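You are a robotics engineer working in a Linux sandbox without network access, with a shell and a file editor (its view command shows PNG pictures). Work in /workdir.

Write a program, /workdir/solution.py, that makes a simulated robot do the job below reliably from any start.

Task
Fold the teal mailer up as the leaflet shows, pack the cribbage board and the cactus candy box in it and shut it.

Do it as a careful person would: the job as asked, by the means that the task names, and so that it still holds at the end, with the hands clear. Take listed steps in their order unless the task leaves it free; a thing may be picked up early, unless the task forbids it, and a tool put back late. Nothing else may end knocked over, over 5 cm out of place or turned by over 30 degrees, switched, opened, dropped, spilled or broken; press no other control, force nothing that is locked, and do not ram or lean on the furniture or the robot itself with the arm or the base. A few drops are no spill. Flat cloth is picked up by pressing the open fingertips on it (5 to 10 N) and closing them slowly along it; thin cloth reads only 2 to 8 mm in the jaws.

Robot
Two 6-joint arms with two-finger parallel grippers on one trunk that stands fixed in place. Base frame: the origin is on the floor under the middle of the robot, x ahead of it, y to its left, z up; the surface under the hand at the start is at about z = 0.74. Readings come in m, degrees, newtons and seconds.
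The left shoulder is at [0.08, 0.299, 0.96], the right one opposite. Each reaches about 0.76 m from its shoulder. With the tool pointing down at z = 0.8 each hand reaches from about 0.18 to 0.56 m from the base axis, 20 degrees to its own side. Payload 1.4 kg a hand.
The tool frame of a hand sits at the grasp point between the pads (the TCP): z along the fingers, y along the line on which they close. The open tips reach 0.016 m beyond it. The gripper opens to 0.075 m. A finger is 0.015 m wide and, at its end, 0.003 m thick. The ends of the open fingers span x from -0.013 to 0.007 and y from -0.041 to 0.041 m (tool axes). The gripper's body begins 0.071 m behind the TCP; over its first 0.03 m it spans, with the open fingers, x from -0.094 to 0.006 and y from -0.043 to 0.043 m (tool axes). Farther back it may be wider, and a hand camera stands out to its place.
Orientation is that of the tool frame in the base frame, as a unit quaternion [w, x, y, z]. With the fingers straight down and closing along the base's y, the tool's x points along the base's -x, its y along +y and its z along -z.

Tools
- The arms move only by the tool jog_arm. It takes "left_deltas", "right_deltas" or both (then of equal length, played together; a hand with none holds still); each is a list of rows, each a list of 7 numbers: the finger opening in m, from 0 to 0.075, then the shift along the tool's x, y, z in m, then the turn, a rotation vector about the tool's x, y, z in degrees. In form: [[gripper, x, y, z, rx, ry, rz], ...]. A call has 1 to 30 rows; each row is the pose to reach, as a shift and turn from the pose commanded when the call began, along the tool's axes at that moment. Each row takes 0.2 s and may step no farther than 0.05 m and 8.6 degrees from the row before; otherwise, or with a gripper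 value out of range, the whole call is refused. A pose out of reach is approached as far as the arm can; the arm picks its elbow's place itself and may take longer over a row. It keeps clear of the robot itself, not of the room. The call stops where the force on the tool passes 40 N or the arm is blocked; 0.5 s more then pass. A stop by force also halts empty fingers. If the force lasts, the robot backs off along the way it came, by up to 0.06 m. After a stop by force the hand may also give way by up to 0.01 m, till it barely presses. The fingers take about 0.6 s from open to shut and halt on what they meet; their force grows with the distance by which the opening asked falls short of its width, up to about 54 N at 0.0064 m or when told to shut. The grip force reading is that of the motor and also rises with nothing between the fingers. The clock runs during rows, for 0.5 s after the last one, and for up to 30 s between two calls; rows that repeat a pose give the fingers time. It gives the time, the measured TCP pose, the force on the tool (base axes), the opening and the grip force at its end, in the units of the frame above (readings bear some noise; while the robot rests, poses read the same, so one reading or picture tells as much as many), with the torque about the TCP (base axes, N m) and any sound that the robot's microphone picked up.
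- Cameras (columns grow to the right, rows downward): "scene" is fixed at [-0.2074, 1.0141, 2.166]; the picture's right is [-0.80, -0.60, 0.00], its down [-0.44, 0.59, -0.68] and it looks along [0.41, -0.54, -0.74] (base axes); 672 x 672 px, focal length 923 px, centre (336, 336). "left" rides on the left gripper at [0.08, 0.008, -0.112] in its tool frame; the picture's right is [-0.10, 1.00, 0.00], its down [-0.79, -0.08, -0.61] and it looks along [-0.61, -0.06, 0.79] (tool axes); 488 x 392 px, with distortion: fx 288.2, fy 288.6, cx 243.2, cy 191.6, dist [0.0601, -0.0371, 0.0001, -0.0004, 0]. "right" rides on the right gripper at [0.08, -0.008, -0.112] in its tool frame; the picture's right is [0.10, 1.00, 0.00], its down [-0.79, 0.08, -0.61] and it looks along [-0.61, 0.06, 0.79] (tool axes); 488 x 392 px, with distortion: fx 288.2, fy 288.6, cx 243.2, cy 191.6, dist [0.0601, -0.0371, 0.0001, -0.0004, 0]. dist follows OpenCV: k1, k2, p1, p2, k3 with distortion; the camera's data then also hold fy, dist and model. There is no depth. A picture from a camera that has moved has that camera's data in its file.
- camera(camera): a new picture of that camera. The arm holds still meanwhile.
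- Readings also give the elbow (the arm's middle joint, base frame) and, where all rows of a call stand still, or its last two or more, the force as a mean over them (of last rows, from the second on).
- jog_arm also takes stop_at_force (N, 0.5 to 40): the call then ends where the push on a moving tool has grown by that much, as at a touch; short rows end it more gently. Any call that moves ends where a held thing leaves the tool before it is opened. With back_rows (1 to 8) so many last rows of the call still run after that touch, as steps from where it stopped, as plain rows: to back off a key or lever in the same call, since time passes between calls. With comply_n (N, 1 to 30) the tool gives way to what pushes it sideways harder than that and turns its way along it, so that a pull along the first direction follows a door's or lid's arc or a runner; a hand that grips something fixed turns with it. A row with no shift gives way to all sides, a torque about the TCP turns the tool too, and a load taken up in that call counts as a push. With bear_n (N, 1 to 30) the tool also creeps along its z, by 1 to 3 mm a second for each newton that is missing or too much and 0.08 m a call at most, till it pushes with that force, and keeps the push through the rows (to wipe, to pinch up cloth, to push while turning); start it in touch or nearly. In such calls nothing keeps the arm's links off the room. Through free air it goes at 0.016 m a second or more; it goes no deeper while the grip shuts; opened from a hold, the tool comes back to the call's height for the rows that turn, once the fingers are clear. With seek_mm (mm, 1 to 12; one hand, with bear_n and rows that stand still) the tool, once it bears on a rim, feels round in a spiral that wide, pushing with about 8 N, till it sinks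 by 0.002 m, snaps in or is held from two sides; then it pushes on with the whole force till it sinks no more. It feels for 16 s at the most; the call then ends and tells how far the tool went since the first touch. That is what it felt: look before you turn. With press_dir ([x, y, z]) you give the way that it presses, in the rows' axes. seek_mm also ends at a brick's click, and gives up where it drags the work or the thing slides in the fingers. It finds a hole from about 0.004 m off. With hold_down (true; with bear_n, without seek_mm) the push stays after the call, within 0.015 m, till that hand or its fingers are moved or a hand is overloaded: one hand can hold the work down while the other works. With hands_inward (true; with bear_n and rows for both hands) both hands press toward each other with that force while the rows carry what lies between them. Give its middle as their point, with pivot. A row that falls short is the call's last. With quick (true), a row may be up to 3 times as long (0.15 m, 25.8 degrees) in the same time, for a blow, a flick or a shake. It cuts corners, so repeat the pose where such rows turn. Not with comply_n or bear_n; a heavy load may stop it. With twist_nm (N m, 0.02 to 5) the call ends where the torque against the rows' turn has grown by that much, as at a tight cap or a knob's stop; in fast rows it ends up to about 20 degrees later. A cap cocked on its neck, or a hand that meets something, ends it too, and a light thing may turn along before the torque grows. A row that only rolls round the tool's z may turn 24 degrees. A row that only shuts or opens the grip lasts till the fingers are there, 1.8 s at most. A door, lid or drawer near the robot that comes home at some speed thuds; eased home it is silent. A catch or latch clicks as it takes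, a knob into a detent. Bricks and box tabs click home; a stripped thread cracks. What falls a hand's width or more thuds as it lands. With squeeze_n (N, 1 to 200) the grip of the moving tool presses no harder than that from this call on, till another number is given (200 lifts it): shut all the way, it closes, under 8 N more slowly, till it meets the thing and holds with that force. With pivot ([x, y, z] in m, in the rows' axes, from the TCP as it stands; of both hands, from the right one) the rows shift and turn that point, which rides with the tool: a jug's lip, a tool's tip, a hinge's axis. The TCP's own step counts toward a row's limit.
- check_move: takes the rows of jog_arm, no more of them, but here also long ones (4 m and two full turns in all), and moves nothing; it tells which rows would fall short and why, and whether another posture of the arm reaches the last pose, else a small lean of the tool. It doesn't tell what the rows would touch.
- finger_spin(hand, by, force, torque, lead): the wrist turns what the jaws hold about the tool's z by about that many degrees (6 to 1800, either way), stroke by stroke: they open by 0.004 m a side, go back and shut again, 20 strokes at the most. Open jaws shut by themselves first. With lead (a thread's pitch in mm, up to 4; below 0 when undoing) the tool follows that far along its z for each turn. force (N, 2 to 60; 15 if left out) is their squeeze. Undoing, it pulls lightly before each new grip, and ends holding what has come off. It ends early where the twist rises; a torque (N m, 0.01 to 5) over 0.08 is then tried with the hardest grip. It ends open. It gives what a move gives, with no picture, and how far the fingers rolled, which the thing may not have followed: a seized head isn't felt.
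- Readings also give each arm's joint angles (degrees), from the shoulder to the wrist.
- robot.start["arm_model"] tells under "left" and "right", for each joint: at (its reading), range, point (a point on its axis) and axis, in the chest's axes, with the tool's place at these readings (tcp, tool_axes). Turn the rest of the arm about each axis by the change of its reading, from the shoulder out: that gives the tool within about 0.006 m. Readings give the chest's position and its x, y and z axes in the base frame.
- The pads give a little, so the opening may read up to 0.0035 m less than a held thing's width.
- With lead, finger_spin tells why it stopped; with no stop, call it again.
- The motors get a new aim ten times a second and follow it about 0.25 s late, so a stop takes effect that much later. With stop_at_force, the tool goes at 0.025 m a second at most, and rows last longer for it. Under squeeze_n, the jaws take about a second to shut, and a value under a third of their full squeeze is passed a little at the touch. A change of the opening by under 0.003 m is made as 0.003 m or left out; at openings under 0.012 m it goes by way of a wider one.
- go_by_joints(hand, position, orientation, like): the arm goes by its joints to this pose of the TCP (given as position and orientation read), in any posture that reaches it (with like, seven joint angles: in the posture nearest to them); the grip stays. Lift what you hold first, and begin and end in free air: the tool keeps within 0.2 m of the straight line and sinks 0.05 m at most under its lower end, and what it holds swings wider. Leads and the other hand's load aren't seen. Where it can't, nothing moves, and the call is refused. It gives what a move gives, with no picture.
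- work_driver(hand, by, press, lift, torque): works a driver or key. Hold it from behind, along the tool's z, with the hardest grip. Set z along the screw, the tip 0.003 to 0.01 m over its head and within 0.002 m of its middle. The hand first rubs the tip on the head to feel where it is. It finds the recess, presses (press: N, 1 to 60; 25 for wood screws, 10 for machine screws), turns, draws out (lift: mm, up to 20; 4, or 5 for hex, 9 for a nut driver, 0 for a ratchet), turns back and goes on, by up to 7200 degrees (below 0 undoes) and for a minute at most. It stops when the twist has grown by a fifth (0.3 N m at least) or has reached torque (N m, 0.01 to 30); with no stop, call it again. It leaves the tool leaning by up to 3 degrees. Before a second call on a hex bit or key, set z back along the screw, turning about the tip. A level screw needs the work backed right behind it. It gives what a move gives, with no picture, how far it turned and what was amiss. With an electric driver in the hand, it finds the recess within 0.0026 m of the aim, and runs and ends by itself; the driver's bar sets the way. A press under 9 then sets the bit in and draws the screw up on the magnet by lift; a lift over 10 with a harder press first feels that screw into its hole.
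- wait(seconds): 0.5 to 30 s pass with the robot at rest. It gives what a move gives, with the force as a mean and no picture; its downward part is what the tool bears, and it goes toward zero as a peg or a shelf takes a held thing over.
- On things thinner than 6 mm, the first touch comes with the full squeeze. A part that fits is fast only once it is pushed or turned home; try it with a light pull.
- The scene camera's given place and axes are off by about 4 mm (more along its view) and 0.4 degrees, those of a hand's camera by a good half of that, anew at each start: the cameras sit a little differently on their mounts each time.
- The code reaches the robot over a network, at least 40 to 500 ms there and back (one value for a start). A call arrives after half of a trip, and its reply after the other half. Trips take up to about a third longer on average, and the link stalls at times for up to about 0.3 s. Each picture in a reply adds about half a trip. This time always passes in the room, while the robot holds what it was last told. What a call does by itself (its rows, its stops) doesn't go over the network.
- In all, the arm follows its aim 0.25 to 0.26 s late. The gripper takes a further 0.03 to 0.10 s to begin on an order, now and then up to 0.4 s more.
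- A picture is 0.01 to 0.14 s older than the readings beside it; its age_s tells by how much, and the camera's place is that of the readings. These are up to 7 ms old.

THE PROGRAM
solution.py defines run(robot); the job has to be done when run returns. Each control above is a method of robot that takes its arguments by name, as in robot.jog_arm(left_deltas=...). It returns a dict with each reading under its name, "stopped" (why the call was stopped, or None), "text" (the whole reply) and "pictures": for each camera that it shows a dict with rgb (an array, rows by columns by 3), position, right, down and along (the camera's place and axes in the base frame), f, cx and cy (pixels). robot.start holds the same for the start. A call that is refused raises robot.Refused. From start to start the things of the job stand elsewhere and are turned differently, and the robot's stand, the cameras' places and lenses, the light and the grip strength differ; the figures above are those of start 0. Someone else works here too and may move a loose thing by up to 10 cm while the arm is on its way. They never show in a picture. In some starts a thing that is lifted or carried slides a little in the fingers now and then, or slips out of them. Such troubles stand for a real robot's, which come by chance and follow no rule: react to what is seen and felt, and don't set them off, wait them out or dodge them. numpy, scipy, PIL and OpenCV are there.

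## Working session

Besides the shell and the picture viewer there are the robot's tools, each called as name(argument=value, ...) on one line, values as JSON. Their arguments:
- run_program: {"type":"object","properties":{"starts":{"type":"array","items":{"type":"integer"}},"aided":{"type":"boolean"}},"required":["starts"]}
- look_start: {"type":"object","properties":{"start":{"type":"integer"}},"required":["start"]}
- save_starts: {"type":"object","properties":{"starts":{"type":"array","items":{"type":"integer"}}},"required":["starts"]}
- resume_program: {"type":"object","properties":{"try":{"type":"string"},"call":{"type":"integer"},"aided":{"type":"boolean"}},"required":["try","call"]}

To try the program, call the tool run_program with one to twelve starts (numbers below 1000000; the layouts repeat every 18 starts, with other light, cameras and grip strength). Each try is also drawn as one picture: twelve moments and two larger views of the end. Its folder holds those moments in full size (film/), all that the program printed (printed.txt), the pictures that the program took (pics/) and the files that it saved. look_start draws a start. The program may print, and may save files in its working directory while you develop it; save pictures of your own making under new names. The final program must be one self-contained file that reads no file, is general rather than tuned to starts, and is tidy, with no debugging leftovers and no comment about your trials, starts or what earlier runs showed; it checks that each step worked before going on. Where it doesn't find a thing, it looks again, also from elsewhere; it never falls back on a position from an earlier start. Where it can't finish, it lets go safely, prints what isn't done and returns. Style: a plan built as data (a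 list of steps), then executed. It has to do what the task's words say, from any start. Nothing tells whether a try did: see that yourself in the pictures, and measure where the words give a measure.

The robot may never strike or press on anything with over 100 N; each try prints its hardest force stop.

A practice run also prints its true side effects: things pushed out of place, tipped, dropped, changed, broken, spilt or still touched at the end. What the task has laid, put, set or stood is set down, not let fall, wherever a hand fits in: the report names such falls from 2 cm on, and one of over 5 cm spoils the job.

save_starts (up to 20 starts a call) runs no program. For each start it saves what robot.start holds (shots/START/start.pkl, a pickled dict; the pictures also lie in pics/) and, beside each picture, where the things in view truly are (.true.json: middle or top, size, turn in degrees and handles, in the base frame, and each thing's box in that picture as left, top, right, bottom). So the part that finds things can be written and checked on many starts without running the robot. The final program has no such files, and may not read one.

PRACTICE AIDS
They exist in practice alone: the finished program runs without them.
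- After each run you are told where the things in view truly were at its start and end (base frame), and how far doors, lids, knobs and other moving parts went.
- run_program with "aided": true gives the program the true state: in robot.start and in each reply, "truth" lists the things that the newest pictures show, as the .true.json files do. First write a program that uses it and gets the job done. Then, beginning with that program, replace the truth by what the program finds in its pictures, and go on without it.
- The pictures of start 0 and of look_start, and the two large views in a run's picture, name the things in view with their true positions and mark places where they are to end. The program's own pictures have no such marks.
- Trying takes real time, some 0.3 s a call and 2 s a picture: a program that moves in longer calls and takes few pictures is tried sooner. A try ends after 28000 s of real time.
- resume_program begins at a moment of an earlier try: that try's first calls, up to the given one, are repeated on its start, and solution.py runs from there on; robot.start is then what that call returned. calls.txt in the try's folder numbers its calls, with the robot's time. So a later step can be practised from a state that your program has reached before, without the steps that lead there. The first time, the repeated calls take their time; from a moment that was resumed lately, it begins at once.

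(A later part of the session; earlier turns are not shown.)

resume_program(try="018_start11", call=13, aided=true)

```text
start 11: the program ran to its end; ended at 34 s after 17 calls; force stops 0; side effects: prize box front is still touched; picture: runs/029_start11/film.png
truly, at the start (base frame, m): teal mailer middle [0.408, 0.015, 0.741], turned -99.0 degrees; cribbage board middle [0.529, 0.264, 0.748], turned 51.0 degrees; teal mailer inside top [0.412, 0.014, 0.743], turned -99.0 degrees; cactus candy box middle [0.23, -0.163, 0.749], turned 91.0 degrees; teal mailer right front ear middle [0.31, -0.079, 0.741], turned to -0.0 degrees (shut 90.0, open 0.0); teal mailer right outer wall middle [0.389, -0.104, 0.741], turned to -0.0 degrees (shut 90.0, open 0.0); teal mailer right wall top middle [0.383, -0.138, 0.741], turned to -0.0 degrees (shut 90.0, open 0.0); teal mailer right inner wall middle [0.378, -0.172, 0.741], turned to -0.0 degrees (shut 90.0, open 0.0); teal mailer front wall middle [0.326, 0.028, 0.741], turned to 0.0 degrees (shut 90.0, open 0.0); teal mailer right back ear middle [0.471, -0.104, 0.741], turned to 0.0 degrees (shut 90.0, open 0.0); teal mailer back wall middle [0.49, 0.001, 0.741], turned to -0.0 degrees (shut 90.0, open 0.0); teal mailer left front ear middle [0.344, 0.134, 0.741], turned to -0.0 degrees (shut 90.0, open 0.0); teal mailer right lid wing middle [0.554, -0.11, 0.741], turned to 0.0 degrees (shut 90.0, open 0.0); teal mailer left outer wall middle [0.427, 0.133, 0.741], turned to -0.0 degrees (shut 90.0, open 0.0); teal mailer lid middle [0.57, -0.011, 0.741], turned to -0.0 degrees (shut 90.0, open 0.0); teal mailer left back ear middle [0.505, 0.108, 0.741], turned to 0.0 degrees (shut 90.0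, open 0.0)
truly, at the end (base frame, m): teal mailer middle [0.371, 0.057, 0.742], turned -66.0 degrees; cribbage board middle [0.511, 0.287, 0.748], turned 23.0 degrees; teal mailer inside top [0.374, 0.059, 0.743], turned -66.0 degrees; cactus candy box middle [0.23, -0.163, 0.749], turned 91.0 degrees; teal mailer front wall middle [0.296, 0.023, 0.741], turned to 0.1 degrees (shut 90.0, open 0.0); teal mailer left lid wing middle [0.479, 0.216, 0.742], turned to 1.2 degrees (shut 90.0, open 0.0); teal mailer left front ear middle [0.252, 0.122, 0.742], turned to 0.1 degrees (shut 90.0, open 0.0); teal mailer lid middle [0.521, 0.125, 0.742], turned to 0.4 degrees (shut 90.0, open 0.0); teal mailer left back ear middle [0.401, 0.189, 0.742], turned to 0.1 degrees (shut 90.0, open 0.0); teal mailer right front ear middle [0.341, -0.074, 0.742], turned to 0.1 degrees (shut 90.0, open 0.0); teal mailer left outer wall middle [0.321, 0.167, 0.742], turned to 0.4 degrees (shut 90.0, open 0.0); teal mailer tuck flap middle [0.591, 0.157, 0.742], turned to -0.2 degrees (shut 90.0, open 0.0); teal mailer back wall middle [0.447, 0.092, 0.742], turned to -0.2 degrees (shut 90.0, open 0.0); teal mailer right outer wall middle [0.42, -0.052, 0.742], turned to 0.4 degrees (shut 90.0, open 0.0); teal mailer left wall top middle [0.307, 0.198, 0.742], turned to 0.5 degrees (shut 90.0, open 0.0); teal mailer right wall top middle [0.435, -0.084, 0.742], turned to 0.5 degrees (shut 90.0, open 0.0)
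truly, parts that move: teal mailer right front ear turns from 90 (shut) to 0 (open) degrees: -0 at the start, -0 to 0.1 on the way, 0.1 at the end; teal mailer right outer wall turns from 90 (shut) to 0 (open) degrees: -0 at the start, -0 to 0.4 on the way, 0.4 at the end; teal mailer right wall top turns from 90 (shut) to 0 (open) degrees: -0 at the start, -0 to 0.5 on the way, 0.5 at the end; teal mailer right inner wall turns from 90 (shut) to 0 (open) degrees: -0 at the start, -0 to -0 on the way, -0 at the end; teal mailer front wall turns from 90 (shut) to 0 (open) degrees: 0 at the start, 0 to 4.4 on the way, 0.1 at the end; teal mailer right back ear turns from 90 (shut) to 0 (open) degrees: 0 at the start, 0 to 0.1 on the way, 0.1 at the end; teal mailer back wall turns from 90 (shut) to 0 (open) degrees: -0 at the start, -0.2 to 6.1 on the way, -0.2 at the end; teal mailer left front ear turns from 90 (shut) to 0 (open) degrees: -0 at the start, -0 to 0.1 on the way, 0.1 at the end
resume a 15.6 16.0
down |l[-94.4 207.3 3.1] e[2.3 0.6 4.1] F[-0.3 1.1 1.0] |r[-0.7 -66.1 4.1] e[-0.8 2.5 1.4] F[-0.4 0.4 0.2] 
push |l[-91.8 198.3 1.3] e[3.2 -3.7 1.3] F[-2.7 4.6 1.4] |r[0.8 -67.3 0.4] e[0.7 1.3 -2.3] F[0.1 -3.9 18.0] 
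a5 |l[-91.6 196.7 28.9] e[3.4 -3.5 -2.1] F[-0.4 5.0 -0.3] |r[0.9 -67.3 0.4] e[0.8 1.3 -2.3] F[-0.9 -2.2 17.2] |M[1 -0 4] -0 t3 bw=4 fw=3 l=3 llw=1
a7.5 |l[-92.1 194.1 44.1] e[2.9 -3.7 -2.2] F[-0.6 4.4 -0.2] |r[0.9 -67.3 0.4] e[0.8 1.3 -2.3] F[0.9 -2.4 17.0] |M[1 -0 5] -0 t4 bw=6 fw=4 l=4 llw=1
a10 |l[-90.0 166.5 59.5] e[5.0 -28.0 -1.9] F[1.6 1.7 0.9] |r[0.8 -67.2 0.4] e[0.8 1.4 -2.3] F[-0.3 -2.6 16.4] llw=1
ABORT
```

```bash
cd /workdir; ls runs/029_start11/pics | grep png; python3 - <<'EOF'
import cv2,glob,numpy as np
f=sorted(glob.glob('/workdir/runs/029_start11/pics/*left*.png'))[-4:]
im=[cv2.resize(cv2.imread(x)[100:230,180:310],None,fx=3,fy=3,interpolation=cv2.INTER_CUBIC) for x in f]
cv2.imwrite('/workdir/pics/m.png',np.clip(np.hstack(im)*1.6,0,255).astype(np.uint8))
EOF
```

```text
017_right.png
021_left.png
022_right.png
024_left.png
025_right.png
032_left.png
035_left.png
037_left.png
```

View /workdir/pics/m.png

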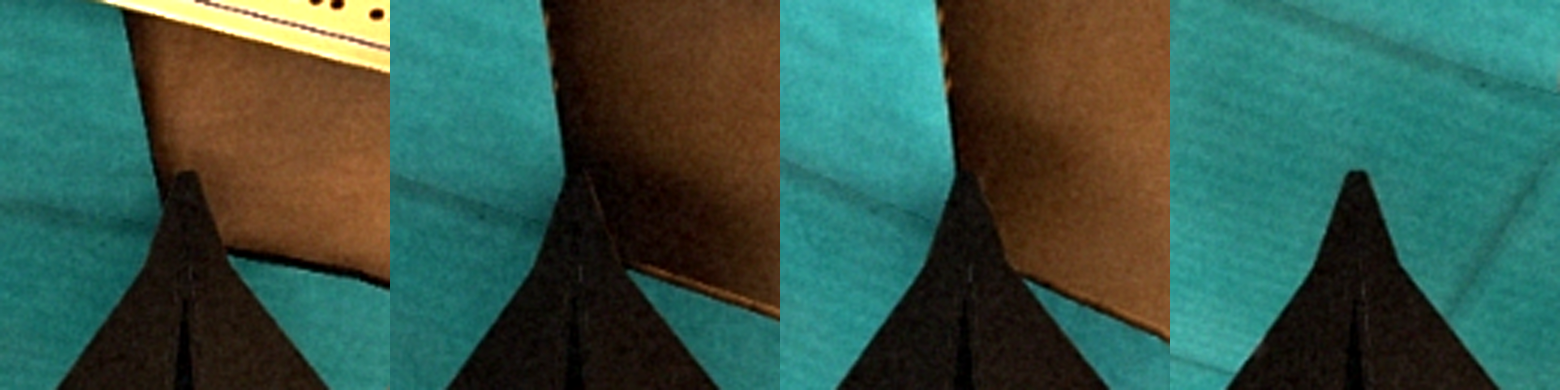

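```bash
cd /workdir && ls dev && cat dev/bot3.py
```

```text
__pycache__
bot2.py
bot3.py
card.py
est.py
hand.py
kin.py
lib.py
mont.py
plan.py
tips.py
vis0.py
from lib import *
from est import *
from card import truthM, short
import warnings, os, glob; warnings.simplefilter('ignore')
KJ=np.array([80,80,80,10,10,10.]); DB=np.radians([.2,.6,.6,.5,.5,.4])
def fmt(v,k=1): return '['+' '.join(f'{a:.{k}f}' for a in v)+']'
class Abort(Exception): pass
class Bot3(Bot):
    def __init__(s,robot):
        super().__init__(robot); s.w=World(s.arm); w=s.w
        M=truthM(robot.start['truth']); w.x[48:51]=M[:3,3]; w.x[53]=np.arctan2(M[1,0],M[0,0]); s.M0=M
        s.qd={h:s.qr(h) for h in H}; s.des={h:s.tip(h) for h in H}; s.dirn={h:np.zeros(6) for h in H}; s.F={h:np.zeros(3) for h in H}
        s.at={h:np.zeros(3) for h in H}; s.ang={}; s.bias={h:np.zeros(6) for h in H}; s.npic=0; s.seen={}
        for h in H: w.see_tips(h,robot.start['pictures'][h],inv(s.pose(h)@TIP)@campose(robot.start['pictures'][h]))
    def ckpt(s,name):
        d={k:v for k,v in s.__dict__.items() if k not in('r','log','last')}; d['last']={k:v for k,v in s.last.items() if k!='pictures'}
        os.makedirs('/workdir/ck',exist_ok=True); pickle.dump(d,open(f"/workdir/ck/{name}.pkl",'wb')); print('ckpt',name,'t',s.last['time'])
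    @classmethod
    def load(c,robot,name):
        s=c.__new__(c); s.__dict__.update(pickle.load(open(f"/workdir/ck/{name}.pkl",'rb'))); s.r=robot; s.log=[]; s.__dict__.setdefault('bias',{h:np.zeros(6) for h in H})
        s.M0=s.M; print('resume',name,s.last['time'],robot.start.get('time')); return s
    @property
    def M(s): return s.w.box()
    def qr(s,h): return s.arm[h].ik(s.pose(h),s.q(h))[0]
    def tip(s,h): return s.w.tip(h,s.qr(h))
    def P(s,p,z,x,off=(0,0,0)): return s.M@T(tool(z,x),np.array(p,float)/1000)@T(None,-np.array(off,float)/1000)
    def note(s,tr):
        for t in tr:
            if 'now' in t: s.ang[short(t['name'])]=t['now']
            s.seen[t['name']]=t
    def look(s,h,cheat=True,quiet=False):
        d=s.cam(h); s.note(s.truth.values()); s.truth={}; w=s.w
        if cheat:
            for n,a in s.ang.items():
                if abs(a)>.7 or abs(w.angles()[n])>.7: w.set_angle(n,a,1)
        s.npic+=1; s.log[-1]['ang']=dict(s.ang); s.log[-1]['w']=(w.x.copy(),w.P.copy())
        if h=='scene': return w.fit(h,d,None,campose(d),draw=f'fit{s.npic:03d}.png')
        m=inv(s.pose(h)@TIP)@campose(d); q=s.qr(h)
        if s.last[h+'_finger_gap']>.0745 and len(w.shift[h])<4: w.see_tips(h,d,m)
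        w.moved(h,q); A=inv(s.M)@s.tip(h); i=w.fit(h,d,q,w.mount(h,m),draw=f'fit{s.npic:03d}.png'); B=inv(s.M)@s.tip(h)
        if not quiet or not i['ok']: print(f"  look{s.npic} {h[0]} {i['n']}/{i['of']} chi{i['chi']:.0f}",fmt((B-A)[:3,3]*1000),'' if i['ok'] else 'BAD')
        for k in H: s.des[k]=w.tip(k,s.qd[k])
        return i
    def go(s,left=None,right=None,gl=None,gr=None,Fl=None,Fr=None,v=.03,w=6,hold=1,ff=1.,free=True,**kw):
        way={h:([p] if isinstance(p,np.ndarray) else list(p)) for h,p in (('left',left),('right',right)) if p is not None}
        Fn={}
        for h,F in(('left',Fl),('right',Fr)):
            if F is not None: way.setdefault(h,[s.des[h]]); Fn[h]=np.array(F,float).reshape(-1,3)@s.M[:3,:3].T
        if not way: return s.move(gl=gl,gr=gr,hold=hold)
        n=max(len(p) for p in way.values()); Fw={}
        for h in way:
            way[h]=[s.des[h]]+way[h]+[way[h][-1]]*(n-len(way[h])); f=list(Fn.get(h,[s.F[h]])); Fw[h]=[s.F[h]]+f+[f[-1]]*(n-len(f))
        rows={h:[] for h in way}
        for i in range(n):
            k=max(1,int(np.ceil(max(max(d[0]/v,d[1]/w,np.linalg.norm(Fw[h][i+1]-Fw[h][i])/2.5) for h in way for d in [dist(way[h][i],way[h][i+1])])-1e-6)))
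            for h in way: rows[h]+=[(interp(way[h][i],way[h][i+1],(j+1)/k),Fw[h][i]+(Fw[h][i+1]-Fw[h][i])*(j+1)/k) for j in range(k)]
        out={}
        for h in way:
            q=s.qd[h]; o=[]; bad=0
            for G,F in rows[h]:
                qn,e=s.w.ik(h,G,q); dq=qn-q; q=qn; bad=max(bad,e)
                s.dirn[h]=np.clip(s.dirn[h]+dq/np.radians(.15),-1,1)
                Mq,J,_=s.arm[h].fk(q,True); Jt=J[:3]+np.cross(J[3:].T,Mq[:3,:3]@(s.at[h]+[0,0,.016])).T
                o.append(s.arm[h].fk(q+s.bias[h]+ff*DB*s.dirn[h]+Jt.T@F/KJ))
            if bad>1e-3: print('   IK fails',h,round(bad,3),np.degrees(q).round())
            s.qd[h]=q; s.des[h]=G; s.F[h]=F; out[h]=o
        if s.__dict__.get('chk',1):
            import plan
            g=dict(left=gl,right=gr); Mi=inv(s.M); worst={}; N=len(rows[h])
            for j in range(N-1,-1,-3):
                st={h:rows[h][j] if h in rows else (s.des[h],s.F[h]) for h in H}
                c=plan.check(s.M,s.ang,{h:(Mi@st[h][0],1000*(s.grip[h] if g[h] is None else g[h]),Mi[:3,:3]@st[h][1]) for h in H},{h:s.qd[h] for h in H})
                for n,v in c.items(): worst[n]=min(worst.get(n,v),v)
            wn=' '.join(f'{n}={v:.0f}({t})' for n,(v,t) in worst.items() if n[1:] in('joint','shelf','arm','ands') and v<(5 if n[1:]=='joint' else 12))
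            if wn: print('   warn',wn)
            if min(worst['lshelf'][0],worst['rshelf'][0])<8 or worst['hands'][0]<0: raise Abort
        r=s.move(**out,gl=gl,gr=gr,v=.048,w=8.4,hold=hold,**kw); s.note(r.get('truth',[]))
        if s.log[-1]['kind']=='stop':
            if not kw: s.show('STOP'); raise Abort
            for h in way: s.qd[h]=s.qr(h); s.des[h]=s.tip(h); s.F[h]=np.zeros(3)
        else:
            for h in way:
                if not s.F[h].any() and free: s.bias[h]=np.clip(s.bias[h]+s.qd[h]-s.qr(h),-rad(3),rad(3))
        return r
    def show(s,tag,hs=H,off=(0,0,0)):
        Mi=inv(s.M); o=tag; off=np.r_[np.array(off)/1000,1]
        for h in hs:
            p=(Mi@s.tip(h)@off)[:3]*1000; d=(Mi@s.des[h]@off)[:3]*1000
            o+=f" |{h[0]}{fmt(p)} e{fmt(p-d)} F{fmt(Mi[:3,:3]@s.last[h+'_wrist_force'])}"
        T_={short(t['name']):t for t in s.last.get('truth',[])}
        m=T_.get('tm')
        if m:
            d=(inv(s.M0)@[*m['centre'],1])[:3]*1000; y=(m['yaw']-np.degrees(np.arctan2(s.M0[1,0],s.M0[0,0]))+270)%360-180 if 0 else (m['yaw']-np.degrees(np.arctan2(s.M0[1,0],s.M0[0,0]))+180)%360-180
            if np.abs(d[:2]).max()>1.9 or abs(y)>1.2 or m['tilt']: o+=f" |M{fmt(d,0)} {y:.0f} t{m['tilt']}"
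        o+=' '+' '.join(f"{n}={t['now']:.0f}" for n,t in sorted(T_.items()) if abs(t.get('now',0))>.7)
        print(o)
def ori(az,lx=0,ly=0): return rv(rad([-ly,lx,0]))@tool((0,0,-1),(np.cos(rad(az)),np.sin(rad(az)),0))
def pose(p,o,off=(0,0,0)): return T(ori(*o),np.array(p,float)/1000)@T(None,-np.array(off,float)/1000)
def boxpose(x,y,yaw): return T(Rz(yaw),(x,y,.74))
def at(ang,n,x,y,z=0): return (frames(ang)[n]@[x/1000,y/1000,z/1000,1])[:3]*1000
def Q(s,p,o,off=(0,0,0)): return s.M@pose(p,o,off)
Bot3.Q=Q
def where(s):
    M=s.M; t=s.seen.get('teal mailer',{}); print('  box est',fmt(M[:3,3]*1000),round(np.degrees(np.arctan2(M[1,0],M[0,0])),1),'true',t.get('centre'),t.get('yaw'))
Bot3.where=where
def cheat_box(s):
    t=s.seen['teal mailer']; w=s.w
    for i,v,sd in((48,t['centre'][0],.002),(49,t['centre'][1],.002),(53,rad(t['yaw']),rad(1))): w.reset(i,v,sd)
Bot3.cheat_box=cheat_box
def drag2(b,Mt,N=6,mu=.6,r=.135):
    M0=b.M; th=np.degrees(logR(Mt[:3,:3]@M0[:3,:3].T)[2]); u=M0[:3,:3]@[-r,0,0]
    loc={h:inv(M0)@np.r_[M0[:3,3]+s*u+[0,0,.003],1] for h,s in zip(H,(1,-1))}
    R={'left':ori(170),'right':ori(190)}
    G=lambda M,h,dz=0:T(R[h],(M@loc[h])[:3]+[0,0,dz])
    b.go(**{h:G(M0,h,.05) for h in H},gl=0,gr=0); b.look('left',quiet=True); b.look('right',quiet=True)
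    b.go(**{h:G(M0,h,.004) for h in H}); b.go(**{h:G(M0,h) for h in H},Fl=(0,0,-N),Fr=(0,0,-N),v=.005)
    loc={h:inv(M0)@np.r_[b.tip(h)[:2,3],.743,1] for h in H}
    for it in range(2):
        p={h:b.tip(h)[:3,3] for h in H}; a=loc['left']-loc['right']; c=p['left']-p['right']
        yaw=np.degrees(np.arctan2(c[1],c[0])-np.arctan2(a[1],a[0])); mid=(p['left']+p['right'])/2-Rz(yaw)@(loc['left']+loc['right'])[:3]/2
        M1=boxpose(mid[0],mid[1],yaw); d=dist(M1,Mt); print('  drag',fmt(mid*1000),round(yaw,1))
        if it: break
        n=max(1,int(d[1]/8)); Ms=[interp(M1,Mt,k/n) for k in range(n+1)]
        F={h:[] for h in H}
        for h in H:
            for A,B in zip(Ms,Ms[1:]):
                v=((B-A)@loc[h])[:3]; v[2]=0; v=v/max(np.linalg.norm(v),.003)*mu*N+[0,0,-N]; F[h].append(b.M[:3,:3].T@v)
        b.go(**{h:[G(M,h) for M in Ms] for h in H},Fl=[F['left'][0]]+F['left'],Fr=[F['right'][0]]+F['right'],v=.015); b.show('drag')
    cur={h:T(R[h],b.tip(h)[:3,3]) for h in H}
    b.go(**cur,Fl=(0,0,-N),Fr=(0,0,-N),hold=0); b.go(**{h:T(None,(0,0,.05))@cur[h] for h in H},Fl=(0,0,0),Fr=(0,0,0))
    w=b.w; w.x[48:50]=mid[:2]; w.x[53]=rad(yaw); w.loosen(15,8); b.look('left'); b.look('right'); b.where()
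def corner(o,d,gap=0,soft=.15):
    """finger-end corner that leads along d (box frame), in tool mm"""
    v=ori(*o).T@np.array(d,float); v/=np.linalg.norm(v)
    return np.array([7*np.clip(v[0]/soft,-1,1),(gap/2+3)*np.clip(v[1]/soft,-1,1),0])

def guarded(f):
    def run(robot):
        try: f(robot)
        except Abort: print('ABORT')
    return run
```

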